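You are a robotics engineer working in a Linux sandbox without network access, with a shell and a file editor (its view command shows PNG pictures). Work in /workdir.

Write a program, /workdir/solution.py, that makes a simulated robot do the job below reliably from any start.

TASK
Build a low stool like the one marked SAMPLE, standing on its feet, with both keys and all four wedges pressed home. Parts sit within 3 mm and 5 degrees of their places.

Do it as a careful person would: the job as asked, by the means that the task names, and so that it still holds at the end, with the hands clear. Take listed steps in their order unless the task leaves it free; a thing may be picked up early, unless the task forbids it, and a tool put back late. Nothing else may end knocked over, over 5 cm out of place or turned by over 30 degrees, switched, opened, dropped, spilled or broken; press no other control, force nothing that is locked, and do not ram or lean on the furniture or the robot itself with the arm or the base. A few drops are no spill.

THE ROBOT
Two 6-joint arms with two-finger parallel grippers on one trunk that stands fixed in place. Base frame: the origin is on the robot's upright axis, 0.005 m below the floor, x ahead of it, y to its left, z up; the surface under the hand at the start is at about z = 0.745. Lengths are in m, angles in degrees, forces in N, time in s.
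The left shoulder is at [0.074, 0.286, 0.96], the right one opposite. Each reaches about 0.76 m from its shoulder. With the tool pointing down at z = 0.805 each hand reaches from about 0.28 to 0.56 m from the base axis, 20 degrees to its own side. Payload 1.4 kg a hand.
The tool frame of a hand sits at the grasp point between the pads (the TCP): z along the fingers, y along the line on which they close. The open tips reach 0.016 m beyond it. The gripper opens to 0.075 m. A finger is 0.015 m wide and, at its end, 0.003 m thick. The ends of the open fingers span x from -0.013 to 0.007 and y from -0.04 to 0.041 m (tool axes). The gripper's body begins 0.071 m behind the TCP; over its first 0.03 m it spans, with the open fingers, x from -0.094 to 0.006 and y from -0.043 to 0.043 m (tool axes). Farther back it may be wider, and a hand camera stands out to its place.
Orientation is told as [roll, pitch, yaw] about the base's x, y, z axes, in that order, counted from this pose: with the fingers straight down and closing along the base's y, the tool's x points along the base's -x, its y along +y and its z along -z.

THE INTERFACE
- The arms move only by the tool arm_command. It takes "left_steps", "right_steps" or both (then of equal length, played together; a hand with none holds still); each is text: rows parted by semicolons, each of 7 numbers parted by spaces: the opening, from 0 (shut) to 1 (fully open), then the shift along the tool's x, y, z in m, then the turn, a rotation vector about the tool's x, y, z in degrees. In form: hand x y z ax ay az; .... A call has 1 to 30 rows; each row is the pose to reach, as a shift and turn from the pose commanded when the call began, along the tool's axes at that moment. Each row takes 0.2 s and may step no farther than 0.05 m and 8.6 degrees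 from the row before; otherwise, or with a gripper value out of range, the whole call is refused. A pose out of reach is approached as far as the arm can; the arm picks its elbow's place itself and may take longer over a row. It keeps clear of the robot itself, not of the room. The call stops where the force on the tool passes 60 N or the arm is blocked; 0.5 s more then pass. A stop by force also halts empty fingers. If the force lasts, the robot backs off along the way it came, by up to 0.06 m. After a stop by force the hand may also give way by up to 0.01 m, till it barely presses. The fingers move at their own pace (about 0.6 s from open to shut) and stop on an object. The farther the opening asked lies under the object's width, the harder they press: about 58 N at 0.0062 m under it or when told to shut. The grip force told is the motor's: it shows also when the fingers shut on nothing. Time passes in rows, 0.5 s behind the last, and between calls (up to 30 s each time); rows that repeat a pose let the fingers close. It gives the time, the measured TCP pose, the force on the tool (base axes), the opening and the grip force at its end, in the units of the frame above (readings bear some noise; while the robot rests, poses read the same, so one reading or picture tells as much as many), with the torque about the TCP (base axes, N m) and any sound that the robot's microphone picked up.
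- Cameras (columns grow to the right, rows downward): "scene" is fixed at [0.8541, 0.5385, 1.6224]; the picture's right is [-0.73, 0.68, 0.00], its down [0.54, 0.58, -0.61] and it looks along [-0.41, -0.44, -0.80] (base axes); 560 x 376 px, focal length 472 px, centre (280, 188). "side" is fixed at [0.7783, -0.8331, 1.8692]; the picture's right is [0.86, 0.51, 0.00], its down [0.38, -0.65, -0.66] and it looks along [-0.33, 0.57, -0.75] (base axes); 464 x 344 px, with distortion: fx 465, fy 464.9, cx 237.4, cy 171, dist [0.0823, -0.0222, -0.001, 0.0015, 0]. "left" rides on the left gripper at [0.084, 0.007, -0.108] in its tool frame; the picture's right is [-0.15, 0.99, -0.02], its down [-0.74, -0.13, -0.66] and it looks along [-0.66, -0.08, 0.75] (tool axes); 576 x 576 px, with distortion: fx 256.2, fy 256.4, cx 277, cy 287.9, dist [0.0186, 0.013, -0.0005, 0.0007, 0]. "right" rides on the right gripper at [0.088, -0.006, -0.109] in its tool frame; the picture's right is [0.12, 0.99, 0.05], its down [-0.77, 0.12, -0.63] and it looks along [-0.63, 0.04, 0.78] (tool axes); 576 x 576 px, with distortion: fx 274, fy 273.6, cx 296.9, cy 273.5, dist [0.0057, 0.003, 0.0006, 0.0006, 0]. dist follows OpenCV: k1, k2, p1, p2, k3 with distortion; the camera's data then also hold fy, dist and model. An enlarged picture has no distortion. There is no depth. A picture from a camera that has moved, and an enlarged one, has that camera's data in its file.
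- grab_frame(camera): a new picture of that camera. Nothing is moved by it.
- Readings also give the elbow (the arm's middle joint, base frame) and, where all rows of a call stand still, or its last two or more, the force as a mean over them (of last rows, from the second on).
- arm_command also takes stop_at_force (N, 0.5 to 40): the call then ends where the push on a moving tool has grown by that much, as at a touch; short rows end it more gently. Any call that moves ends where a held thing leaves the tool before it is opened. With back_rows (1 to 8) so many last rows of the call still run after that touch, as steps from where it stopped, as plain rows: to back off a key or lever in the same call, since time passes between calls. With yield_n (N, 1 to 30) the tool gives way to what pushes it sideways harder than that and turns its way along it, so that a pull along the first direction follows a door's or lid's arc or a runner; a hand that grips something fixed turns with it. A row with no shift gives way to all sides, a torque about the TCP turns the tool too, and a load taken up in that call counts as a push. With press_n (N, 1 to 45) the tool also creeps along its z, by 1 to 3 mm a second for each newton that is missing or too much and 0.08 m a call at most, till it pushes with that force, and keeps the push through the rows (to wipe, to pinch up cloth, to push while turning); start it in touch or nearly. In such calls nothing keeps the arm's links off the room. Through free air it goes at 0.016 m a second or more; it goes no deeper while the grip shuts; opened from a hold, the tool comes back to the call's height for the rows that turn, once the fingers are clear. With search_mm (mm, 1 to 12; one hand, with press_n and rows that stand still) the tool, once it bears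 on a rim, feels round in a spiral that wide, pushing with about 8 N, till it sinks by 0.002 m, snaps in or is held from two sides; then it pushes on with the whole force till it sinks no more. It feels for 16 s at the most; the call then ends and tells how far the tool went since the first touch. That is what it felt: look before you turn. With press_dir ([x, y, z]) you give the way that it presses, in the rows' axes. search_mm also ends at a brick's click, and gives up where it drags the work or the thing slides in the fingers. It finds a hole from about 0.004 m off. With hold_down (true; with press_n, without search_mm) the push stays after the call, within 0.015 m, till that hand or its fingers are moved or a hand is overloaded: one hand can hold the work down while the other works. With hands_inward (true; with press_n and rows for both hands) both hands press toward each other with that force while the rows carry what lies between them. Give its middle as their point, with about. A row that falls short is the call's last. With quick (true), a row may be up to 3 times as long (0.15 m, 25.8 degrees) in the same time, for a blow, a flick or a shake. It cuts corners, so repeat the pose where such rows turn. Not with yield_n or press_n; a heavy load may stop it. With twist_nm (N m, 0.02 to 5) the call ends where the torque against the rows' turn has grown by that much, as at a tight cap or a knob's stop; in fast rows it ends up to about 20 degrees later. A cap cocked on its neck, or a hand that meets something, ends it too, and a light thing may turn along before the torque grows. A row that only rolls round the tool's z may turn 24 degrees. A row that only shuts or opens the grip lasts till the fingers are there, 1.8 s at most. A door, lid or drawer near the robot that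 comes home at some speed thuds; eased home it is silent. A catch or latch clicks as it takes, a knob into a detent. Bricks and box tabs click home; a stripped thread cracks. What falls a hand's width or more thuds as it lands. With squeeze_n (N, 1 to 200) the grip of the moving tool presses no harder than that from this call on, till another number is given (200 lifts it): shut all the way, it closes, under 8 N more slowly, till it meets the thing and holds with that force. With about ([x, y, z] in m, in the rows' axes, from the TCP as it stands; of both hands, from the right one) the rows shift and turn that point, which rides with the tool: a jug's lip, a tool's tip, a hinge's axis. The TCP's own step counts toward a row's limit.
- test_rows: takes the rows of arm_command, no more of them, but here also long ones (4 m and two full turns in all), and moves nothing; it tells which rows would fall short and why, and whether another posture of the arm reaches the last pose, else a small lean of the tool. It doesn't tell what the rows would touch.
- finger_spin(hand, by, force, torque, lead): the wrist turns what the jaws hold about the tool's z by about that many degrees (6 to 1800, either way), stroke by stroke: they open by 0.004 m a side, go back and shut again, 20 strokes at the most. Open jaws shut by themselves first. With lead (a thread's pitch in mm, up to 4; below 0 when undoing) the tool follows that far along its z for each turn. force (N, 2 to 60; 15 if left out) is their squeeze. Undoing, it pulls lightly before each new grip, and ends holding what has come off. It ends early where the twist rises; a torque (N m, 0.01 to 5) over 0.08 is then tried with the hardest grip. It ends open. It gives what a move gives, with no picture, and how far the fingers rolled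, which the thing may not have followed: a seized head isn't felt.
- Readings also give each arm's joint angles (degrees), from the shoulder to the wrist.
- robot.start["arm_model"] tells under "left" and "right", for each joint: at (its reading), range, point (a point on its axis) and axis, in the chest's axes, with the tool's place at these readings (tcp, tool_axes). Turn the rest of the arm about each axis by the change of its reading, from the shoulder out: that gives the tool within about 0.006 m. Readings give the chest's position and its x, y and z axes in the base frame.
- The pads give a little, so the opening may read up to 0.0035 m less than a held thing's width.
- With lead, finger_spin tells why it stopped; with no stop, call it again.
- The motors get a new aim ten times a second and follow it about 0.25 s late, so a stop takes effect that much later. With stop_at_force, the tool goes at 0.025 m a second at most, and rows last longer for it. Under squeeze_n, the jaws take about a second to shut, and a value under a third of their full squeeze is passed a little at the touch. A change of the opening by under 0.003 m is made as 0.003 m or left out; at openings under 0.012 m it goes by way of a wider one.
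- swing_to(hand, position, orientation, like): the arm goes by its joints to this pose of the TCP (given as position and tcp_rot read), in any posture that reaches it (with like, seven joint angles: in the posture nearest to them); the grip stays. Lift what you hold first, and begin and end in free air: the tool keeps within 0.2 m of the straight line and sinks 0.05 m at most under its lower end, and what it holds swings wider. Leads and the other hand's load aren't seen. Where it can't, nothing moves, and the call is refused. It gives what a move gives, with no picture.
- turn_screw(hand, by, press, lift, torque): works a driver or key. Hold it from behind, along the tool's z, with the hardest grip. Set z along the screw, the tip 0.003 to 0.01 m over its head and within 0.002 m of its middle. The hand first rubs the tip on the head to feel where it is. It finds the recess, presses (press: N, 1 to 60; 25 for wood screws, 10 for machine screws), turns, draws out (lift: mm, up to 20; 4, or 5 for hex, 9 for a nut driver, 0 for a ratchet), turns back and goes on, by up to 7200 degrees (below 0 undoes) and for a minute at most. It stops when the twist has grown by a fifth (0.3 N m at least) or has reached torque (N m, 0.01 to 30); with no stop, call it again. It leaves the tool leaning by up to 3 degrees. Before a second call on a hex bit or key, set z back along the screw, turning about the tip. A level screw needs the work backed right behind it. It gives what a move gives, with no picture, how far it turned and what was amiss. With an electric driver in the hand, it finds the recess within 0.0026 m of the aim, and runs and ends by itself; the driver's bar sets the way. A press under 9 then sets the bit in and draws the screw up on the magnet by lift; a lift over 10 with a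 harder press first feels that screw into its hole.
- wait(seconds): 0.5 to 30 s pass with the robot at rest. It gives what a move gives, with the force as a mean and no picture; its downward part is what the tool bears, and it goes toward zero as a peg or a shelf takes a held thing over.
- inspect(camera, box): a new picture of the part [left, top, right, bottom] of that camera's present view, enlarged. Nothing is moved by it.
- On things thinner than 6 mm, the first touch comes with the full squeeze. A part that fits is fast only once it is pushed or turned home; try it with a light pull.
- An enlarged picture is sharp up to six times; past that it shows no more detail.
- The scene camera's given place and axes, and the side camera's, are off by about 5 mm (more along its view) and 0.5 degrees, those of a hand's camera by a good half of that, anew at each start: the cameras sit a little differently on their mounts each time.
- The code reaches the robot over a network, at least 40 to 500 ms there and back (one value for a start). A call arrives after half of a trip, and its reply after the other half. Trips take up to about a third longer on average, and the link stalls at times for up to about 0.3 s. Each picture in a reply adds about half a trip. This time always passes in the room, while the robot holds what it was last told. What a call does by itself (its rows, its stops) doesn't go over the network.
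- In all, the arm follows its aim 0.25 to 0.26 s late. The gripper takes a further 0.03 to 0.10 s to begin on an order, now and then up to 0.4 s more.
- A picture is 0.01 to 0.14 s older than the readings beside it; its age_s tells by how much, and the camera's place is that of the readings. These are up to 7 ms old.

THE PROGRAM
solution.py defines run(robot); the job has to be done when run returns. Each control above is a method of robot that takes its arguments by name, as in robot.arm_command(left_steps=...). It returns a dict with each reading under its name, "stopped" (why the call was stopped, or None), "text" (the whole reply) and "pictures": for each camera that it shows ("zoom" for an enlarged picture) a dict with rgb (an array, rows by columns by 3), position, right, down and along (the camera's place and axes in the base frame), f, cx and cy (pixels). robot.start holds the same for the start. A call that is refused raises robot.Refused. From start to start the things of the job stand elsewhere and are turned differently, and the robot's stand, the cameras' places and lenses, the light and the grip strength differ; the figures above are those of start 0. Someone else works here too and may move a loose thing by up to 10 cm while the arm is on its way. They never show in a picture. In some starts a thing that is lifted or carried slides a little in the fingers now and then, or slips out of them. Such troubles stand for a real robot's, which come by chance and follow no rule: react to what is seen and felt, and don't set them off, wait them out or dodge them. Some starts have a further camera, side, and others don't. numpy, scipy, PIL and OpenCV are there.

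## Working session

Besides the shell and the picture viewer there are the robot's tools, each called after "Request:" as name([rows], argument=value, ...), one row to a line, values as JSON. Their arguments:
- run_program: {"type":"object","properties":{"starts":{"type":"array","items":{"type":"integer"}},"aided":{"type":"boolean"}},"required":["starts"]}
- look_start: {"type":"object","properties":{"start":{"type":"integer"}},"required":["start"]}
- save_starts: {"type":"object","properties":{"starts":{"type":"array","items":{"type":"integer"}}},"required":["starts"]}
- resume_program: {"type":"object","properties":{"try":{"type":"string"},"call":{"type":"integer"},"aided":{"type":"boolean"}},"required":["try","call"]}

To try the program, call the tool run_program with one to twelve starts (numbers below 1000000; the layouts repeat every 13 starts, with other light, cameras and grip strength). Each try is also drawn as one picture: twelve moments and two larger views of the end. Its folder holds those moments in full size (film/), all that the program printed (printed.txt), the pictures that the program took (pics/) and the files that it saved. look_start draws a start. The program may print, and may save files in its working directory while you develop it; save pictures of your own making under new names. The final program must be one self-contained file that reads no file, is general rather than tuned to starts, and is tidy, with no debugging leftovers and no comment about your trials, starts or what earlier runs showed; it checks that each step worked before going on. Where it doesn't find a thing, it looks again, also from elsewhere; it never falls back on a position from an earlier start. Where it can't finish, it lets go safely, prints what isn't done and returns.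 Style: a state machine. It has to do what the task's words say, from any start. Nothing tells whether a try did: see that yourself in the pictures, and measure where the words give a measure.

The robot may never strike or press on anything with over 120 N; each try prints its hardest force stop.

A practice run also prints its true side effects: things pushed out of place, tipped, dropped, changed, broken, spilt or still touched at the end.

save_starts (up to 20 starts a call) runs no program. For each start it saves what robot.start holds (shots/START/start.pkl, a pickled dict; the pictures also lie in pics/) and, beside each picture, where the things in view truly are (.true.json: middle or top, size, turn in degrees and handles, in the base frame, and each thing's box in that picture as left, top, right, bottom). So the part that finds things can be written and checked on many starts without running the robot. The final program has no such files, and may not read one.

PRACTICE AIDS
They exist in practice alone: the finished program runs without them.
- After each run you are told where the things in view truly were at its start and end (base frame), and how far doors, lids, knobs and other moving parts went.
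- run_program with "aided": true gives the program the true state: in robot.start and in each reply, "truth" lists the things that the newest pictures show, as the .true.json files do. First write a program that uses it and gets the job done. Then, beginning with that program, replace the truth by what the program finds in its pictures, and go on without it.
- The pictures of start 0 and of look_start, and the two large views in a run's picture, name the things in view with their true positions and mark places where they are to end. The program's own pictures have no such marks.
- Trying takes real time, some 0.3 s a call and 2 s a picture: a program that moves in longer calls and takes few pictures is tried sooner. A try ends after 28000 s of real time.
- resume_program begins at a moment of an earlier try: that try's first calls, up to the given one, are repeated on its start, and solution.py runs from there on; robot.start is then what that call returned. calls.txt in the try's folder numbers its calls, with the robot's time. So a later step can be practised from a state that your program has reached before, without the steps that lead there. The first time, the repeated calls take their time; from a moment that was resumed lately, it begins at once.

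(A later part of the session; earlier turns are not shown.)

```bash
cd /workdir && wc -l src/*.py exp/*.py && cat mkd.sh && cat src/j_job.py
```

```text
    93 src/a_base.py
   122 src/b_shape.py
   101 src/c_parts.py
   438 src/d_vision.py
   256 src/e_arm.py
   290 src/f_rig.py
   256 src/g_find.py
   468 src/h_plan.py
   242 src/i_skill.py
   710 src/j_job.py
    19 exp/dbg.py
   104 exp/debug.py
    26 exp/dims.py
    33 exp/e1.py
    34 exp/e10.py
    31 exp/e11.py
    19 exp/e12.py
    42 exp/e13.py
    31 exp/e2.py
    16 exp/e3.py
    28 exp/e4.py
    17 exp/e5.py
    16 exp/e6.py
    14 exp/e7.py
    34 exp/e8.py
    22 exp/e9.py
    64 exp/kin0.py
    28 exp/lab2.py
    94 exp/old_plan.py
    10 exp/patch.py
    14 exp/plot.py
   144 exp/rig0.py
    89 exp/rig1.py
     7 exp/stopkeys.py
    17 exp/x.py
    33 exp/x2.py
  3962 total
#!/bin/bash
# debug build; optional arg: state pickles (space separated) to resume from
cd /workdir; cat src/?_*.py exp/dbg.py exp/debug.py > solution.py
if [ -n "$1" ]; then echo "RESUME='$(realpath $1 | tr '\n' ' ')'" >> solution.py; fi
shift; for f in "$@"; do cat $f >> solution.py; done
python3 -m py_compile solution.py


# ----------------------------------------------------------------------------
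# The job
# ----------------------------------------------------------------------------

# Where the left hand looks round, as x, y, z, yaw and tilt; the right one mirrors it.
TOUR = ((0.38, 0.2, 0.96, 0, 0), (0.38, 0.2, 0.96, 100, -20), (0.3, 0.2, 0.96, 40, 45), (0.3, 0.2, 0.96, -80, 45),
        (0.46, 0.2, 0.96, -120, -20))
# For keys and wedges: how far the hole's rim lies above their place, and the axis along which they fit closely.
HOLES = {"key": (33.4, Y), "wedge": (14, X)}


# How many states may pass without progress; a setback counts as several.
PATIENCE, SETBACK = 70, 4


class Job:
    """A state machine: each state is a method that returns the next one."""

    def __init__(self, robot):
        self.rig = Rig(robot)
        self.scene = self.rig.scene
        self.finder = Finder(self.rig)
        self.hands = Hands(self.rig)
        self.parts, self.slots = self.finder.parts, make_slots()
        self.planner, self.suspect, self.lost = None, None, {}
        self.surveyed = self.sited = self.levelled = self.threaded = False
        self.closings = self.progress = self.stalled = 0

    def run(self, state):
        while state:
            if DEBUG: DEBUG.state(self, state)
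            try:
                state = state()
            except (Setback, self.rig.robot.Refused) as setback:
                print("Setback in %s: %s" % (state.__name__, setback))
                if DEBUG: DEBUG.setback(self, setback)
                state, self.suspect = self.recover, getattr(setback, "thing", None)
                self.stalled += SETBACK
            progress = sum(bool(slot.part) + slot.driven for slot in self.slots) + self.sited + self.threaded
            self.progress, self.stalled = (progress, 0) if progress > self.progress else (self.progress, self.stalled + 1)
            if state and self.stalled > PATIENCE:
                return self.give_up()

    def next_step(self):
        """Check the work so far and choose what to do."""
        if not self.surveyed:
            return self.survey
        self.take_stock()
        slots, slot, arm = self.slots, self.next_slot(), self.carrier()
        if self.finder.missing():
            return self.search
        if not self.sited:
            return self.choose_site
        if arm:
            fitting = {"end": self.set_end, "stretcher": self.fit_stretcher, "key": self.start_pin, "wedge": self.start_pin,
                       "board": self.lay_board}
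            usable = arm.load.kind == slot.kind and arm.fumbles < 3 and self.planner.is_passable(arm, self.way(slot))
            return fitting.get(slot.kind, self.park) if usable else self.park
        if slot in slots[:2] or self.planner.unready(self.layout()):
            return self.clear_site
        if slots[2].part and not self.threaded:
            if self.planner.holder.load is None:
                return self.hold_first_end
            if slots[3].part and not self.levelled:
                return self.level_stretcher
            if slots[4].part:
                return self.thread_second_end
        if self.proud_pins():
            return self.drive_key if self.proud_pins()[0].kind == "key" else self.drive_wedge
        if self.threaded and self.frame_is_open():
            return self.close_frame
        return self.fetch_part if slot else self.inspect_stool

    # -- where things are and belong -----------------------------------------

    def layout(self):
        return {part: part.world() for part in self.parts}

    def next_slot(self):
        return next((slot for slot in self.slots if slot.part is None), None)

    def slot_of(self, part):
        return next((slot for slot in self.slots if slot.part is part), None)

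    def carrier(self):
        """The arm that holds a part which isn't built in yet."""
        return next((arm for arm in self.rig.arms.values() if arm.load and not self.slot_of(arm.load)), None)

    def home(self, slot, host=None):
        """A slot's pose at the site or, more closely, on the part that fills another slot."""
        scale = self.scene.scale
        return (self.planner.site if host is None else host.part.world() @ inv(host.home(scale))) @ slot.home(scale)

    def seat(self, slot):
        return self.home(slot, slot.host)

    def way(self, slot):
        return self.seat(slot) @ inv(slot.home(self.scene.scale)) @ slot.way(self.scene.scale)

    def upright(self, slot, x=0.0, height=0.0):
        """A slot's pose at the site, shifted along the stool and upward."""
        return self.home(slot) @ self.hands.mm(x, 0, height)

    @staticmethod
    def offset(part, T):
        """Where a part is against a pose, in that pose's axes."""
        return (inv(T) @ part.world())[:3, 3]

    # -- taking stock --------------------------------------------------------

    def survey(self):
        """Find all things with the fixed cameras, then let each hand look round and learn where it truly is."""
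        rig, hands, finder = self.rig, self.hands, self.finder
        for arm in rig.arms.values():
            hands.rest(arm, 0)
        views = [rig.picture(name) for name in (*rig.fixed_cameras, *HANDS)]
        for view in views[:len(rig.fixed_cameras)]:
            finder.find(view)
        hands.compare(views)
        for view in views:
            finder.find(view)
        for arm in rig.arms.values():
            for x, y, z, yaw, tilt in TOUR:
                rig.travel(arm, tool_pose((x, y * arm.side, z), yaw * arm.side, tilt))
                view = rig.picture(arm.hand)
                hands.compare([view])
                finder.find(view)
            hands.rest(arm)
        self.surveyed = True
        return self.next_step

    def take_stock(self):
        """See with the fixed cameras whether the larger things are where they were."""
        def gone(report):
            return [node for node, (share, weight) in report.items() if share < 0.3 and weight > 15]

        views = [self.rig.picture(name) for name in self.rig.fixed_cameras]
        shifted_things = gone(self.hands.compare(views))
        if shifted_things:
            for node in gone(self.hands.compare(views, [node for node in shifted_things if self.rig.bench in node.chain()], 30)):
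                self.lose(node)

    def lose(self, part):
        """Mark a part as missing, unless a hand or the closed frame has it."""
        fast = [arm.load for arm in self.rig.arms.values()] + list(self.hands.towed) + [slot.part for slot in self.slots[:5] if self.threaded]
        if part in self.parts and part.shape and part not in fast:
            if DEBUG: print('!! lost',part.kind,'[%d]'%self.rig.robot.n)
            self.lost[part] = part.parent, part.world()
            self.finder.show(part, False)

    def refile(self, part, parent, last):
        """A part that is found again stays in its slot only if it is about where it was."""
        T = min((part.world() @ flip for flip in FLIPS), key=lambda twin: angle_between(twin, last))
        slot, stayed = self.slot_of(part), distance(T, last) < 0.012 and angle_between(T, last) < 15
        if DEBUG: print('!! found',part.kind,'moved %.0f turned %.0f'%(1000*distance(T,last),angle_between(T,last)),'up',T[2,:3]*100,'low %.0f'%(1000*(heights(self.scene.solid(part,T[None]))[0]-self.rig.floor())),'[%d]'%self.rig.robot.n)
        if slot and (stayed or len(self.scene.family(part)) > 1):
            part.parent, part.T = parent, inv(parent.world()) @ T
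        elif slot:
            slot.part, slot.pushes, slot.driven = None, 0, False
            self.hands.towed = {foot: end for foot, end in self.hands.towed.items() if end is not part}

    def search(self):
        """Look for a missing thing with all cameras, then from nearer: where it was, where wood shows, and anywhere."""
        rig, hands, finder = self.rig, self.hands, self.finder
        thing = next(node for node in finder.missing() if node.parent not in finder.missing())
        shape = SHAPES[thing.kind]
        for arm in rig.free_arms():
            hands.rest(arm)
        views = [rig.picture(name) for name in (*rig.fixed_cameras, *HANDS)]
        hands.compare(views)
        for view in views:
            finder.find(view)
        strays = sorted((stray for view in views for stray in finder.stray_wood(view, thing.kind)), key=lambda stray: -stray[0])
        spots = [point for _, point in strays] + [np.r_[rig.random.uniform((0.3, -0.5), (0.7, 0.6)), rig.floor()]]
        if thing in self.lost:
            last = apply(thing.world(), shape.middle * self.scene.scale)
            spots = sorted(spots, key=lambda point: np.linalg.norm(point - last))
            spots.insert(int(np.linalg.norm(spots[0] - last) < 0.12 and not self.slot_of(thing)), last)
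        if DEBUG: print('  spots',np.array(spots)*1000)
        for _ in range(3):
            if thing.shape or not spots:
                break
            self.search_near(thing, spots[0], 0.08 + 2 * shape.radius)
            spots = [point for point in spots if np.linalg.norm(point - spots[0]) > 0.05]
        for part in [part for part in self.lost if part.shape]:
            self.refile(part, *self.lost.pop(part))
        if thing.shape is None:
            raise Setback("the %s can't be found" % thing.kind)
        return self.next_step

    def search_near(self, thing, point, span):
        outlines, views = {}, []
        for views in self.hands.look_round(point, span):
            self.hands.compare(views)
            self.finder.find(views[0])
            if thing.shape:
                return
            outlines.update({tuple(view.camera.world()[:3, 3].round(1)): view.frozen() for view in views})
        if thing in self.parts and views:
            self.finder.find_fallen(thing, list(outlines.values()), views, point)
            if thing.shape:
                self.hands.compare(views, [thing])

    # -- setbacks ------------------------------------------------------------

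    def recover(self):
        """Get the hands clear of the work and find out what they still hold."""
        rig, hands = self.rig, self.hands
        self.levelled = False
        for arm in rig.arms.values():
            rig.relax(arm)
            part = arm.load
            if part and arm.width < arm.gripped - 0.004:
                hands.let_slip(arm)
                self.lose(part)
            elif part is None and rig.room(arm, [arm.joints()], arm.width, rig.things())[0] >= 0.015:
                continue
            if arm.load is None:
                hands.withdraw(arm)
            else:
                hands.back_out(arm)
        self.lose(self.suspect)
        return self.next_step

    def park(self):
        """Set a load down that can't be used as it is held."""
        arm = self.carrier()
        part = arm.load
        self.hands.shed(arm, self.planner.parking(arm))
        self.lose(part)
        return self.next_step

    def give_up(self):
        """Let go of everything safely and tell what isn't done."""
        def let_go(arm):
            if arm is self.carrier():
                self.park()
            elif arm.load:
                self.leave_end(arm)

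        for step, arm in itertools.product((self.rig.relax, let_go, let_go, self.hands.rest), self.rig.arms.values()):
            try:
                step(arm)
            except (Setback, self.rig.robot.Refused) as setback:
                print("Setback in letting go: %s" % setback)
        self.report()

    def report(self):
        faults = ["a %s isn't in its place" % slot.kind for slot in self.slots if slot.part is None]
        faults += ["a %s isn't pressed home" % slot.kind for slot in self.proud_pins()]
        faults += ["the %s can't be found" % node.kind for node in self.finder.missing()]
        if not self.threaded or max(self.gaps()) > 0.003:
            faults.append("the ends aren't home on the stretcher")
        print("Not done: %s." % "; ".join(faults) if faults else "Done: the stool is built.")

    # -- bringing parts ------------------------------------------------------

    def choose_site(self):
        rig = self.rig
        if self.planner is None:
            edge = self.finder.near_edge([rig.picture(name) for name in rig.fixed_cameras])
            self.planner = Planner(rig, self.parts, self.slots, edge)
        if self.planner.choose_site() is None:
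            raise Setback("there is no place to build the stool")
        self.sited = True
        return self.clear_site

    def clear_site(self):
        """Move one part off the site or one foot onto it."""
        feet = self.slots[:2]
        move = self.planner.next_move(self.layout(), {slot.part: slot for slot in feet if slot.part})
        if move is None:
            if not self.slots[2].part:
                self.sited, feet[0].part, feet[1].part = False, None, None
            raise Setback("the site can't be cleared")
        part, slot, plan = move
        self.hands.move(part, plan)
        if slot and distance(part.world(), plan.way[-1]) < 0.008:
            slot.part = part
        return self.next_step

    def supply(self, slot):
        return self.planner.supply(slot.kind, [part for part in self.parts if not self.slot_of(part)])

    def fetch_part(self):
        """Fetch a part that can go straight into the next slot."""
        rig, planner, slot = self.rig, self.planner, self.next_slot()
        wary = rig.partner(planner.builder) if planner.holder.load else []
        for part in self.supply(slot):
            plan = planner.choose(slot.kind, part.world(), self.way(slot), planner.arms_for(slot.kind), rig.things([part]), wary)
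            if plan:
                self.hands.fetch(part, plan)
                return self.next_step
        return self.shift_part

    def shift_part(self):
        """No part can go straight into the next slot: move one toward a place from which it can."""
< truncated lines 344-465 >
... (stretcher.world() @ tip)[:3, 3] - point
            if DEBUG: print('   tip miss',miss*1000)
            if -0.002 < miss[2] < 0.004 and np.linalg.norm(miss) < 0.006:
                self.levelled = True
                return self.next_step
        raise Setback("the stretcher can't be held level")

    def thread_second_end(self):
        """Slide the second end, with its foot, over the stretcher's tip."""
        hands, arm, stretcher = self.hands, self.planner.builder, self.slots[3].part

        def home(out):
            T = stretcher.world()
            x, y, _ = (T @ hands.mm(95, 0, 0))[:3, 3]
            return flat_pose(x, y, 0, yaw_of(T)) @ hands.mm(out, 0, 0) @ pose((T @ hands.mm(141, 0, -31.5))[2, 3] * Z)

        if arm.load is None:
            self.take_end(self.slots[4], -24)
        self.thread(home, stretcher, (stretcher.world() @ hands.mm(141, 0, 22))[:3, 3], 46)
        self.threaded, arm.way_out = True, None
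        return self.close_frame

    def gaps(self):
        """How far each end stands off the stretcher's shoulder."""
        return [np.sign(slot.place[0]) * (inv(self.home(slot, self.slots[3])) @ slot.part.world() @ self.hands.mm(0, 0, 54))[0, 3]
                for slot in (self.slots[2], self.slots[4])]

    def frame_is_open(self):
        """Whether an end is still held, or stands so far off that it would be in its key's way."""
        unkeyed = [gap for gap, key in zip(self.gaps(), self.slots[5:7]) if key.part is None]
        return bool(self.hands.towed) or (self.closings < 4 and max(unkeyed, default=0) > 0.0018)

    def close_frame(self):
        """Both hands push the ends home on the stretcher and let go."""
        hands, planner, slots, scale = self.hands, self.planner, self.slots, self.scene.scale
        ends, stretcher = {planner.holder: slots[2], planner.builder: slots[4]}, slots[3].part
        for arm, slot in ends.items():
            if arm.load is None:
                self.take_end(slot, 0)
        self.squeeze(1.5, 2, 0.004)
        for force in (4, 8, 14)[min(self.closings, 2):]:
            self.squeeze(0, force, 0.001)
            self.squeeze(-1, 0, 0.001)
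            hands.watch(ends, [arm.load for arm in ends])
            if DEBUG: print('   gaps',np.array(self.gaps())*1000)
            if sum(self.gaps()) < 0.003:
                break
        self.closings, hands.towed = self.closings + 1, {}
        self.scene.loosen(planner.stool, (4, 4, 0), (0, 0, 2))
        for arm, slot in ends.items():
            hands.release(arm, planner.stool, slot.home(scale), (2, 0.4, 0.1), (0.2, 1.2, 0.8))
            self.scene.reset(slot.host.part, planner.stool, slot.host.home(scale), (2, 0.6, 0.01), (0.01, 0.01, 1))
        self.jolt()
        for arm in ends:
            hands.withdraw(arm)
        hands.watch(ends, [slot.part for slot in slots[2:5]], hands.middle(stretcher), 0.35)
        if DEBUG: print('   gaps',np.array(self.gaps())*1000)
        return self.next_step

    def squeeze(self, height, force, step):
        """Push both ends against the stretcher's shoulders, their feet a little ahead."""
        hands, planner, goals = self.hands, self.planner, {}
        for arm, slot, side in ((planner.holder, self.slots[2], 1), (planner.builder, self.slots[4], -1)):
            mortise = self.upright(slot, 0, 54 + height)
            T = mortise @ pose(R=rot(Y, -side)) @ hands.mm(0, 0, -54)
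            goals[arm] = hands.tool_for(arm, T), arm.yielding(side * force * mortise[:3, 0], mortise[:3, 3])
        self.rig.glide_both(goals, step)
        if DEBUG: print('   closed',[a.force for a in goals],[np.degrees(rotvec(inv(planner.site)@a.load.world())) for a in goals])

    # -- keys, boards and wedges ---------------------------------------------

    def jolt(self):
        """Allow that the stool has slid on the bench and that its joints have worked; the stretcher rests in its mortises."""
        hands, stool = self.hands, self.planner.stool
        hands.unsettle(stool, 1.5)
        for slot in self.slots:
            if slot.kind == "stretcher":
                resting = slot.home(self.scene.scale) @ hands.mm(0, 0, -0.4)
                self.scene.reset(slot.part, stool, resting, (0.01, 0.01, 0.3), (0.5, 0.15, 0.01))
            elif slot.part:
                self.scene.loosen(slot.part, (0.4, 0.15, 0.1), (0.1, 0.3, 0.2))

    def start_pin(self):
        """Start a key or wedge in its hole: tilted, one edge of its tip dips in and is slid against the wall."""
        rig, hands, planner = self.rig, self.hands, self.planner
        slot, arm = self.next_slot(), self.carrier()
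        (rim, tight), host = HOLES[slot.kind], slot.host.part

        def at(height, aside=0.0, tilt=0.0):
            gap = np.sign(slot.lean) * self.gaps()[int(slot.lean > 0)] / 2
            return self.seat(slot) @ pose(gap * X) @ hands.mm(*height * Z + aside * tight) @ pose(R=rot(np.cross(Z, tight), tilt))

        def has_room(T, slack=0.0):
            tool = hands.tool_for(arm, T)
            return arm.leeway(tool) > 1 and rig.room(arm, [inverse(arm.hand, tool)], arm.gripped + slack, rig.things())[0] > 0.001

        pin, mouth = arm.load, at(rim)[:3, 3]
        hands.carry(arm, at(rim + 16) @ hands.mm(6 * np.sign(slot.lean), 0, 0), [host])
        tilts = [next((side * tilt for tilt in (11, 8, 5) if has_room(at(rim - 5, 0, side * tilt))), 2 * side) for side in (1, -1)]
        for tilt in sorted(tilts, key=abs, reverse=True) * 3:
            side = np.sign(tilt)
            self.jolt()
            hands.line_up(arm, lambda: at(rim + 5, -2.5 * side, tilt), [host], mouth)
            if DEBUG: print('   lined up',tilt,self.offset(pin, at(rim))*1000,arm.force)
            wall = 2 * side * planner.site[:3, :3] @ tight
            steps = ((-2.5, -2.5, 0 * Z), (-2, 0.5, wall - Z), (-0.7, 0.5, wall - Z), (-6, 0.5, wall - 2 * Z))
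            hands.bring(arm, *[at(rim + height, aside * side, tilt) for height, aside, _ in steps], step=0.001,
                        forces=[force for _, _, force in steps])
            if DEBUG: print('   slid',self.offset(pin, at(rim))*1000,arm.force)
            hands.bring(arm, at(rim - 8), step=0.005, forces=[-4 * Z])
            if DEBUG: print('   straight',self.offset(pin, at(rim))*1000,arm.force)
            rig.relax(arm)
            self.jolt()
            hands.unsettle(pin, 0.5)
            hands.watch([arm], [host, pin], mouth)
            if DEBUG: print('   seen',self.offset(pin, at(rim))*1000,arm.force)
            if self.offset(pin, at(rim))[2] < -0.003:
                break
        else:
            raise Setback("the %s doesn't go into its hole" % slot.kind)
        levels = range(27, 5 if slot.kind == "key" else -1, -3)
        deepest = min(itertools.takewhile(lambda height: has_room(at(height - 1), 0.008), levels), default=27)
        rig.sink(arm, mouth, hands.tool_for(arm, at(deepest))[2, 3], 22 if slot.kind == "key" else 6)
        if deepest == 0:
            slot.driven = rig.press(arm, mouth)
        rig.relax(arm)
        hands.release(arm, planner.stool, inv(planner.site) @ pin.world(), (1, 0.5, 1.5), (1.5, 2, 1), 0.01)
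        slot.part = pin
        hands.withdraw(arm, 0.03)
        self.jolt()
        hands.examine(arm, pin)
        if DEBUG: print('   pin',self.offset(pin, self.seat(slot))*1000,np.degrees(rotvec(inv(self.seat(slot))@pin.world())))
        return self.next_step

    def height(self, slot):
        """How far a key or wedge stands above its place."""
        return self.offset(slot.part, self.seat(slot))[2]

    def head(self, slot):
        return apply(slot.part.world(), SHAPES[slot.kind].high * Z * self.scene.scale)

    def proud_pins(self):
        """The slots whose key or wedge isn't home yet."""
        return [slot for slot in self.slots if slot.kind in PINS and slot.part and not slot.driven]

    def poise(self, slot):
        """Put shut fingertips just over a key or wedge; return the arm, and its tool's pose by the height over the head."""
        rig, planner, pin = self.rig, self.planner, slot.part

        def above(height):
            return pose(self.head(slot) + height * Z, planner.site[:3, :3])

        way = np.array([above(height) for height in (0.02, 0, -0.001 - self.height(slot))])
        plan = planner.approach(make_pokes(), way, rig.things([pin]))
        if DEBUG: DEBUG.plan(pin, plan)
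        self.hands.go(plan.arm, above(0.02) @ plan.grasp, 0.0)
        self.hands.watch([plan.arm], [pin])
        rig.glide(plan.arm, above(0.004) @ plan.grasp)
        rig.settle(plan.arm, above(0.004) @ plan.grasp, 0.0012)
        slot.pushes += 1
        return plan.arm, lambda height: above(height) @ plan.grasp

    def ease_off(self, arm, slot, over):
        """Raise the fingertips off a key or wedge and see how far it has gone."""
        pin = slot.part
        pin.T = pin.T @ pose(min(arm.tool.T[2, 3] + arm.force[2] / FLEX - over(0)[2, 3], 0) * Z)
        self.scene.loosen(pin, (0.5, 0.2, 2), (0.5, 1.5, 0.5))
        self.rig.relax(arm)
        self.rig.glide(arm, over(0.025))
        self.jolt()
        self.hands.examine(arm, pin)
        if DEBUG: print('   pin',self.offset(pin, self.seat(slot))*1000,np.degrees(rotvec(inv(self.seat(slot))@pin.world())))

    def drive_key(self):
        """A key has no firm stop: it is pressed nearly home, then on by short strokes with a look after each."""
        rig, slot = self.rig, self.proud_pins()[0]

        def way():
            """Downward, righting the key and leaning it on its end, which keeps its tip out of the mortise."""
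            aim = self.seat(slot) @ self.hands.mm(-6 * np.sign(slot.lean), 0, 64)
            return np.clip((aim[:3, 3] - self.head(slot)) * (30, 30, 0), -0.3, 0.3) - Z

        arm, over = self.poise(slot)
        travel = max(self.height(slot) - 0.003, 0.3 * self.height(slot))
        level, force = rig.sink(arm, self.head(slot), over(-travel)[2, 3], 24 + 4 * min(slot.pushes, 5), way())
        self.ease_off(arm, slot, over)
        for most in 3 * [0.007] + 6 * [0.002]:
            if not 0.0003 < self.height(slot) < most:
                break
            level -= 0.0003 + 0.5 * self.height(slot)
            T, lead = lifted(over(0), level - over(0)[2, 3]), arm.yielding(force * way(), self.head(slot))
            rig.glide(arm, over(0.004), T, T, T, T, step=0.005, leads=[share * lead for share in (0, 0, 0.5, 0.85, 1)])
            if DEBUG: print('      sink left %.1f force %s'%(1000*(arm.tool.T[2, 3]-level),arm.force))
            self.ease_off(arm, slot, over)
        slot.driven = self.height(slot) < (0.0003 if slot.pushes < 3 else 0.0012)
        self.hands.withdraw(arm, 0.02)
        return self.square_key if self.height(slot) > 0.002 else self.next_step

    def square_key(self):
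        """Free a key that has stuck, by pinching it flat against its end."""
        rig, hands, slot = self.rig, self.hands, self.proud_pins()[0]
        end = self.slots[2 if slot.lean < 0 else 4].part

        def astride(height):
            return end.world() @ hands.mm(8 * np.sign(slot.lean), 0, 96 + height)

        plan = self.planner.approach(make_clamps(), np.array([astride(height) for height in (50, 25, 0)]), rig.things())
        if DEBUG: DEBUG.plan(end, plan)
        hands.go(plan.arm, astride(50) @ plan.grasp, plan.opening)
        hands.watch([plan.arm], [end])
        rig.glide(plan.arm, astride(0) @ plan.grasp)
        rig.settle(plan.arm, astride(0) @ plan.grasp, 0.0015)
        rig.set_grip(plan.arm, 0, 5)
        rig.set_grip(plan.arm, plan.opening)
        hands.withdraw(plan.arm)
        self.jolt()
        self.scene.loosen(slot.part, (1, 0.2, 0.5), (0.5, 2, 1.5))
        hands.examine(plan.arm, slot.part, [end])
        if DEBUG: print('   pin',self.offset(slot.part, self.seat(slot))*1000,np.degrees(rotvec(inv(self.seat(slot))@slot.part.world())))
        return self.next_step

    def drive_wedge(self):
        """Press a wedge harder and harder till it snaps home."""
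        rig, slot = self.rig, self.proud_pins()[0]
        arm, over = self.poise(slot)
        rig.sink(arm, self.head(slot), over(-self.height(slot))[2, 3], 6)
        snapped = rig.press(arm, self.head(slot))
        self.ease_off(arm, slot, over)
        slot.driven = snapped or (slot.pushes > 1 and self.height(slot) < 0.0006)
        self.hands.withdraw(arm, 0.02)
        return self.next_step

    def lay_board(self):
        hands, planner, scale = self.hands, self.planner, self.scene.scale
        slot, arm = self.next_slot(), self.carrier()
        board, ends = arm.load, [self.slots[index].part for index in (2, 4)]

        def home(height=0):
            a, b = ((end.world() @ hands.mm(0, slot.place[1], 110 + height))[:3, 3] for end in ends)
            return flat_pose(*(a + b) / 2, math.degrees(math.atan2(*(b - a)[1::-1])))

        def proud():
            return max((inv(home()) @ board.world() @ hands.mm(x, 0, 0))[2, 3] for x in (-95, 95))

        hands.carry(arm, home(38), ends)
        for _ in range(4):
            hands.line_up(arm, lambda: home(26), ends, [(home(20) @ hands.mm(x, 0, 0))[:3, 3] for x in (-95, 95)])
            hands.bring(arm, home(10), step=0.003)
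            self.jolt()
            hands.unsettle(board, 1.5)
            hands.watch([arm], [board])
            if DEBUG: print('   board',self.offset(board, home())*1000,proud()*1000,arm.force)
            if proud() < 0.016 * scale:
                break
        else:
            raise Setback("the board doesn't go over its tenons")
        hands.bring(arm, home(-3), step=0.003)
        if DEBUG: print('   board',self.offset(board, home())*1000,proud()*1000,arm.force)
        self.rig.relax(arm)
        hands.release(arm, planner.stool, slot.home(scale), (0.5, 0.5, 1.5), (0.5, 1, 0.3), 0.009)
        slot.part = board
        hands.withdraw(arm)
        self.jolt()
        hands.watch([arm], [board], home()[:3, 3], 0.3)
        if DEBUG: print('   board',self.offset(board, home())*1000,proud()*1000,arm.force)
        return self.next_step

    def inspect_stool(self):
        """Look closely at both ends of the stool; whatever stands proud is pressed again."""
        hands = self.hands
        self.jolt()
        for slot in self.slots[5:]:
            self.scene.loosen(slot.part, (0.3, 0.2, 1), 0.5)
        for key in self.slots[5:7]:
            for views in hands.look_round((self.seat(key) @ hands.mm(0, 0, 50))[:3, 3], 0.18, 2):
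                report = hands.compare(views, [key.part])
                for slot in self.slots[5:]:
                    if is_amiss(report, slot.part):
                        if DEBUG: print('!! amiss',slot.kind,report[slot.part])
        if DEBUG: DEBUG.final(self)
        if self.proud_pins():
            return self.next_step
        for arm in self.rig.arms.values():
            hands.rest(arm)
        return self.report


def run(robot):
    job = Job(robot)
    job.run(job.survey)
```

```bash
cd /workdir && cat src/i_skill.py
```

```text
# ----------------------------------------------------------------------------
# Handling parts
# ----------------------------------------------------------------------------

HOVER = 0.045


def is_amiss(report, node):
    """Whether a fit's report says that a thing doesn't show where it should."""
    share, weight = report.get(node, (1, 0))
    return (share * weight + 3) / (weight + 3) < 0.5


class Hands:
    """Taking, carrying and releasing parts, with a look before and after each."""

    def __init__(self, rig):
        self.rig, self.scene = rig, rig.scene
        self.towed = {}

    def mm(self, x, y, z):
        """A shift in the stool's millimetres."""
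        return pose(np.array([x, y, z]) * self.scene.scale / 1000)

    def middle(self, node):
        return apply(node.world(), node.shape.middle * self.scene.scale)

    # -- looking -------------------------------------------------------------

    def unsettle(self, node, millimetres):
        """Allow that a thing has slid in the fingers, or on what it stands on."""
        holder = next((arm for arm in self.rig.arms.values() if arm.load is node), None)
        if holder:
            self.scene.loosen(node, millimetres * np.array([1, 0.05, 1]), millimetres * np.array([0.1, 1.4, 0.1]), holder.tool.T)
        else:
            self.scene.loosen(node, millimetres * np.array([1, 1, 0]), millimetres * np.array([0, 0, 0.5]), WORLD)

    def follow(self):
        """A foot goes where the end that stands in it goes."""
        for foot, end in self.towed.items():
            T = end.world()
            self.scene.reset(foot, self.rig.bench, flat_pose(*T[:2, 3], 0, yaw_of(T)), (1, 1, 0), (0, 0, 1))

    def shove(self, node, millimetres):
        """Allow that a thing, with all that it is built into, has been shifted well."""
        root = next(link for link in node.chain() if link.parent.parent is None)
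        self.unsettle(root, millimetres)
        if root is not node:
            self.scene.loosen(node, 1.5, 1.5)

    def pictures(self, arms, point=None, span=0.15):
        """Views from some hands, and close ones round a point from all cameras that see it."""
        rig = self.rig
        views = [rig.picture(arm.hand) for arm in arms]
        if point is not None:
            views += [rig.picture(name, point, span) for name, camera in rig.cameras.items()
                      if distance(camera.world(), pose(point)) > 1.1 * span and rig.sees(name, point, span)]
        return views

    def compare(self, views, subjects=(), shift=6):
        """Fit the scene to some views, in which the subjects may have shifted by some millimetres."""
        self.follow()
        report = self.rig.fit(views, subjects, lambda node: self.shove(node, shift))
        if DEBUG: DEBUG.looked(self, views, report, subjects)
        return report

    def watch(self, arms, subjects=(), point=None, span=0.15, shift=6):
        """Look with some hands, and closely round a point; the subjects must show about where expected."""
        report = self.compare(self.pictures(arms, point, span), subjects, shift)
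        for node in subjects:
            if is_amiss(report, node):
                raise Setback("the %s isn't where it should be" % node.kind, node)
        return report

    def look_round(self, point, span, count=3):
        """Go to places from which the free hands see a point, the best one last, and yield the views at each."""
        for arm, T in self.rig.vantages(point, span, count)[::-1]:
            self.go(arm, T, FULL_OPENING)
            yield self.pictures([arm], point, span)

    def examine(self, arm, part, subjects=()):
        """Look at a part with one hand; at a small one also closely."""
        small = part.shape.radius < 0.05
        return self.watch([arm], [part, *subjects], self.middle(part) if small else None, 0.1)

    # -- moving --------------------------------------------------------------

    def rest(self, arm, turn=45, wary=()):
        """Put an empty hand up and aside, well clear of the other arm, looking toward the middle of the bench."""
        usual, wary = tool_pose((0.29, 0.34 * arm.side, 1.02), -turn * arm.side, 15), [*wary, *self.rig.partner(arm)]
        for swing in (0, 20, 40, 60):
            T = pose(arm.shoulder, rot(Z, swing * arm.side)) @ pose(-arm.shoulder) @ usual
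            if all(clearances(body, wary, 0.07)[0] > 0.06 for body, _ in arm.bodies([inverse(arm.hand, T)], FULL_OPENING)):
                break
        if distance(arm.tool.T, T) > 0.04 or angle_between(arm.tool.T, T) > 10:
            self.rig.travel(arm, T)

    def go(self, arm, T, opening=None):
        """Take a tool through free air to a pose; the other hand first makes room, if it is empty."""
        for other in self.rig.free_arms():
            if other is not arm and arm.leeway(T) > -1:
                self.rest(other, wary=arm.solids(inverse(arm.hand, T), arm.width))
        if opening is not None:
            arm.grip = opening / FULL_OPENING
        self.rig.travel(arm, T)

    @staticmethod
    def tool_for(arm, T):
        """The tool's pose that gives its load a pose."""
        return T @ inv(arm.load.T)

    def bring(self, arm, *poses, step=0.012, forces=()):
        """Take a load straight through some poses, its origin exerting a force at each."""
        leads = [arm.yielding(force, T[:3, 3]) for force, T in zip(forces, poses)]
        self.rig.glide(arm, *[self.tool_for(arm, T) for T in poses], step=step, leads=leads)

    def carry(self, arm, T, subjects=()):
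        """Take a load through free air to a pose, and see how it sits in the fingers there."""
        self.go(arm, self.tool_for(arm, T))
        self.unsettle(arm.load, 0.4)
        self.examine(arm, arm.load, subjects)

    def line_up(self, arm, goal, subjects, mouths, helpers=()):
        """Bring a load before the mouths of its joints, as closely as looking again allows; the goal is a function."""
        mouths = np.atleast_2d(mouths)
        self.bring(arm, goal())
        self.unsettle(arm.load, 0.3)
        self.watch([arm, *helpers], [arm.load, *subjects], mouths.mean(0), 0.12 + np.ptp(mouths, axis=0).max())
        self.rig.settle(arm, self.tool_for(arm, goal()), 0.0014, mouths)
        arm.way_out = arm.tool.T

    # -- taking and releasing ------------------------------------------------

    def take(self, part, plan):
        """Come down on a part and shut the fingers on it."""
        rig, arm = self.rig, plan.arm

        def target(height):
            return lifted(part.world() @ plan.flip @ plan.grasp, height)

        if DEBUG: DEBUG.plan(part, plan)
        self.go(arm, target(HOVER), plan.opening)
        if part.parent is rig.bench:
            self.unsettle(part, 5)
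        if part not in self.watch([arm], [part]):
            raise Setback("the %s is out of sight" % part.kind, part)
        rig.glide(arm, target(0.014))
        self.watch([arm], [part])
        arm.trim(0.5)
        rig.glide(arm, target(0), step=0.006)
        rig.settle(arm, target(0), 0.002, tries=3)
        rig.set_grip(arm, 0, 5)
        if abs(arm.width + 0.0007 - plan.width) > 0.0025:
            rig.set_grip(arm, plan.opening)
            raise Setback("the fingers didn't shut squarely on the %s" % part.kind, part)
        self.attach(part, plan)

    def attach(self, part, plan):
        """The pads square and centre the part that they hold."""
        arm = plan.arm
        T = inv(arm.tool.T) @ part.world() @ plan.flip
        axis = np.abs(T[1, :3]).argmax()
        R = turned(np.cross(T[:3, axis] * np.sign(T[1, axis]), Y)) @ T[:3, :3]
        pinched = apply(inv(T), PAD)
        pinched[axis] = apply(plan.grasp, PAD)[axis]
        self.scene.reset(part, arm.tool, pose(PAD - R @ pinched, R), (1.2, 0.5, 1.2), (0.4, 2, 0.4), arm.tool.T)
        arm.load, arm.gripped, arm.source, arm.fumbles = part, plan.width, part.world(), 0
        arm.locate(arm.q)

    def fetch(self, part, plan):
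        """Take a part and lift it clear."""
        self.take(part, plan)
        plan.arm.way_out = lifted(plan.arm.tool.T, HOVER)
        self.rig.glide(plan.arm, plan.arm.way_out)
        plan.arm.trim(0.7)
        self.examine(plan.arm, part)

    def back_out(self, arm):
        """After a setback, take a load out of the joint that it was going into, and see how it sits in the fingers."""
        arm.fumbles += 1
        if arm.way_out is not None:
            way_out, arm.way_out = arm.way_out, None
            self.rig.glide(arm, way_out, step=0.005)
        part = arm.load
        if is_amiss(self.compare(self.pictures([arm], self.middle(part), 3 * part.shape.radius), [part], 15), part):
            arm.fumbles += 1

    def release(self, arm, parent, T, millimetres, degrees, slack=0.014):
        """Open the fingers; the part is then expected at a pose against a new parent."""
        part = arm.load
        self.rig.set_grip(arm, arm.gripped + slack)
        arm.load = arm.way_out = None
        self.scene.reset(part, parent, T, millimetres, degrees)
        arm.locate(arm.q)

    def let_slip(self, arm):
        """Open the fingers; the part is expected where it was taken from, if that is below, or else on the bench."""
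        T = arm.load.world()
        below = np.linalg.norm((T - arm.source)[:2, 3]) < 0.015
        T = arm.source if below else lifted(T, self.rig.floor() - heights(self.scene.solid(arm.load, T[None]))[0])
        self.release(arm, self.rig.bench, inv(self.rig.bench.T) @ T, *ASKEW)

    def shed(self, arm, T):
        """Lower a load by feel toward a pose, however it hangs in the fingers, and let go."""
        tool = self.tool_for(arm, T)
        self.go(arm, lifted(tool, 0.07))
        self.rig.sink(arm, tool[:3, 3], tool[2, 3], TOUCH)
        self.rig.relax(arm)
        self.let_slip(arm)
        self.withdraw(arm)

    def withdraw(self, arm, height=HOVER):
        """Raise an empty hand, on a slant where that gives it more room."""
        rig, T = self.rig, arm.tool.T
        obstacles = rig.things() + rig.partner(arm)

        def goal(slant):
            return shifted(T, height * (Z + slant * np.cross(T[:3, 1], Z)))

        def merit(slant):
            path = straight(arm, T, goal(slant), height / 6)
            gaps = [-1] if path is None else rig.room(arm, path, arm.width, obstacles)
            return min(gaps) + np.mean(gaps) - 0.002 * abs(slant)

        rig.glide(arm, goal(max((0, -0.4, 0.4, -0.9, 0.9), key=merit)))
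        arm.trim(0.7)

    def move(self, part, plan):
        """Fetch a part and set it on the bench at the end of a plan's way."""
        rig, arm, T = self.rig, plan.arm, plan.way[-1]
        self.fetch(part, plan)
        level = lifted(T, -heights(self.scene.solid(part, T[None]))[0])
        self.carry(arm, lifted(rig.bench.T @ level, 0.04))
        self.bring(arm, lifted(rig.bench.T @ level, 0.006))
        rig.settle(arm, self.tool_for(arm, lifted(rig.bench.T @ level, 0.006)), 0.002, tries=3)
        self.bring(arm, lifted(rig.bench.T @ level, -0.002), step=0.004)
        self.release(arm, rig.bench, level, 0.01, 0.01)
        self.unsettle(part, 3)
        self.withdraw(arm)
        self.watch([arm], [part])
```

```bash
cd /workdir && sed -n 296,425p src/j_job.py
```

```text
        return self.shift_part

    def shift_part(self):
        """No part can go straight into the next slot: move one toward a place from which it can."""
        planner, slot = self.planner, self.next_slot()
        if slot is self.slots[3] and planner.holder.load:
            self.leave_end(planner.holder)
        for part in self.supply(slot):
            plan = planner.aside(part, self.layout(), [slot]) or planner.tug(part, self.layout())
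            if plan:
                self.hands.move(part, plan)
                return self.next_step if planner.delivery(part, part.world(), slot, self.layout()) else self.shift_part
        raise Setback("no %s can be brought to its place" % slot.kind)

    # -- the frame -----------------------------------------------------------

    def set_end(self):
        """Lower an end into its foot. The builder keeps hold of the second one, if it has it by its faces."""
        hands, slot, arm = self.hands, self.next_slot(), self.carrier()
        end, foot = arm.load, slot.host.part

        def home(height=0):
            return self.seat(slot) @ hands.mm(0, 0, height)

        hands.carry(arm, home(38), [foot])
        for _ in range(3):
            hands.line_up(arm, lambda: home(22), [foot], home()[:3, 3])
            hands.bring(arm, home(10), step=0.003)
            if self.offset(end, home())[2] < 0.0135:
                hands.bring(arm, home(1.5), step=0.005)
                hands.unsettle(foot, 1)
                hands.watch([arm], [end, foot])
                if self.offset(end, home())[2] < 0.006:
                    break
        else:
            raise Setback("the end doesn't go into its foot")
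        slot.part, hands.towed[foot], arm.way_out = end, end, None
        if slot is self.slots[2] or abs(end.T[1, 0]) < 0.5:
            self.leave_end(arm)
        return self.next_step

    def leave_end(self, arm):
        """Let an end down in its foot and let go of it; a stretcher in it alone is first leant on the bench."""
        hands, end = self.hands, arm.load
        foot = self.slot_of(end).host.part
        lean = 14 * (len(self.scene.family(end)) > 1 and not self.threaded)
        hands.bring(arm, foot.world() @ hands.mm(21, 0, 0) @ pose(R=rot(Y, lean)) @ hands.mm(-21, 0, 23), step=0.003)
        hands.release(arm, foot, hands.mm(0, 0, 24), (0.3, 0.3, 0.1), (0.2, 1.2, 0.3))
        hands.towed.pop(foot, None)
        hands.unsettle(foot, 1.5)
        hands.withdraw(arm)
        hands.watch([arm], [end])

    def take_end(self, slot, shift):
        """Take a standing end by its faces, so that it can be brought to its slot shifted by some millimetres."""
        end = slot.part
        plan = self.planner.hold(slot, end.world(), shift, self.rig.things([end]))
        if plan is None:
            raise Setback("an end can't be held")
        self.hands.take(end, plan)
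        self.hands.towed[slot.host.part] = end

    def hold_first_end(self):
        """The holder takes the first end and draws it out, with its foot, to make room for the second."""
        hands, slot, holder = self.hands, self.slots[2], self.planner.holder
        self.take_end(slot, -SPARE)
        hands.bring(holder, lifted(slot.part.world(), 0.002), self.upright(slot, -SPARE, 2), step=0.008)
        hands.watch([holder], [slot.part], hands.middle(slot.part), 0.22)
        return self.next_step

    def thread(self, home, host, mouth, depth):
        """The builder slides its load along the stretcher's tenon till it is within some millimetres of home."""
        rig, hands, scale = self.rig, self.hands, self.scene.scale
        arm, holder = self.planner.builder, self.planner.holder
        for _ in range(3):
            hands.line_up(arm, lambda: home(61), [host], mouth, [holder])
            held, left = holder.tool.T, 56
            for force in (0, 0, 3, 6, 9):
                push = force * home(0)[:3, 0]
                goal = home(max(left - 14, 36) if left > 46 else depth - 5)
                if force:
                    rig.glide_both({arm: (hands.tool_for(arm, goal), arm.yielding(-push, mouth)),
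                                    holder: (held, holder.yielding(push, mouth))}, 0.002)
                    rig.relax(arm, holder)
                else:
                    hands.bring(arm, goal, step=0.003)
                hands.watch([arm, holder], [arm.load, host])
                left = self.offset(arm.load, home(0))[0] * 1000 / scale
                if DEBUG: print('   thread',force,self.offset(arm.load, home(0))*1000,np.degrees(rotvec(inv(home(0))@arm.load.world())),arm.force,holder.force)
                if left < depth:
                    return
                if left > 53.5:
                    break
        raise Setback("the stretcher doesn't go into an end")

    def fit_stretcher(self):
        hands, arm, holder = self.hands, self.planner.builder, self.planner.holder
        end, stretcher = holder.load, arm.load

        def home(out, height=0):
            return end.world() @ hands.mm(95 + out, 0, 32 + height)

        mouth = (end.world() @ hands.mm(10, 0, 54))[:3, 3]
        hands.carry(arm, home(SPARE + 10, 10))
        hands.watch([holder], [end], mouth, 0.2)
        self.thread(home, end, mouth, 2)
        self.rig.relax(arm)
        sagging = hands.mm(0, 0, 54) @ pose(R=rot(Y, 2)) @ hands.mm(95, 0, -22)
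        hands.release(arm, end, sagging, (1, 1.5, 2), (0.5, 1.3, 1.2))
        self.slots[3].part, self.levelled = stretcher, False
        hands.withdraw(arm, 0.06)
        hands.unsettle(end, 1)
        hands.watch([arm, holder], [stretcher], hands.middle(stretcher), 0.3)
        return self.next_step

    def level_stretcher(self):
        """The holder leans the first end back till the stretcher's free tip is a little above its final height."""
        hands, slots, holder = self.hands, self.slots, self.planner.holder
        end, stretcher = slots[2].part, slots[3].part
        for _ in range(4):
            level, tip = self.upright(slots[3], -SPARE, 3), hands.mm(141, 0, 22)
            point = (level @ tip)[:3, 3]
            self.rig.settle(holder, level @ inv(end.T @ stretcher.T), 0.002, point)
            self.scene.loosen(stretcher, 0.3, 0.3)
            hands.watch([holder], [stretcher], point, 0.25)
            miss = (stretcher.world() @ tip)[:3, 3] - point
            if DEBUG: print('   tip miss',miss*1000)
            if -0.002 < miss[2] < 0.004 and np.linalg.norm(miss) < 0.006:
                self.levelled = True
                return self.next_step
```

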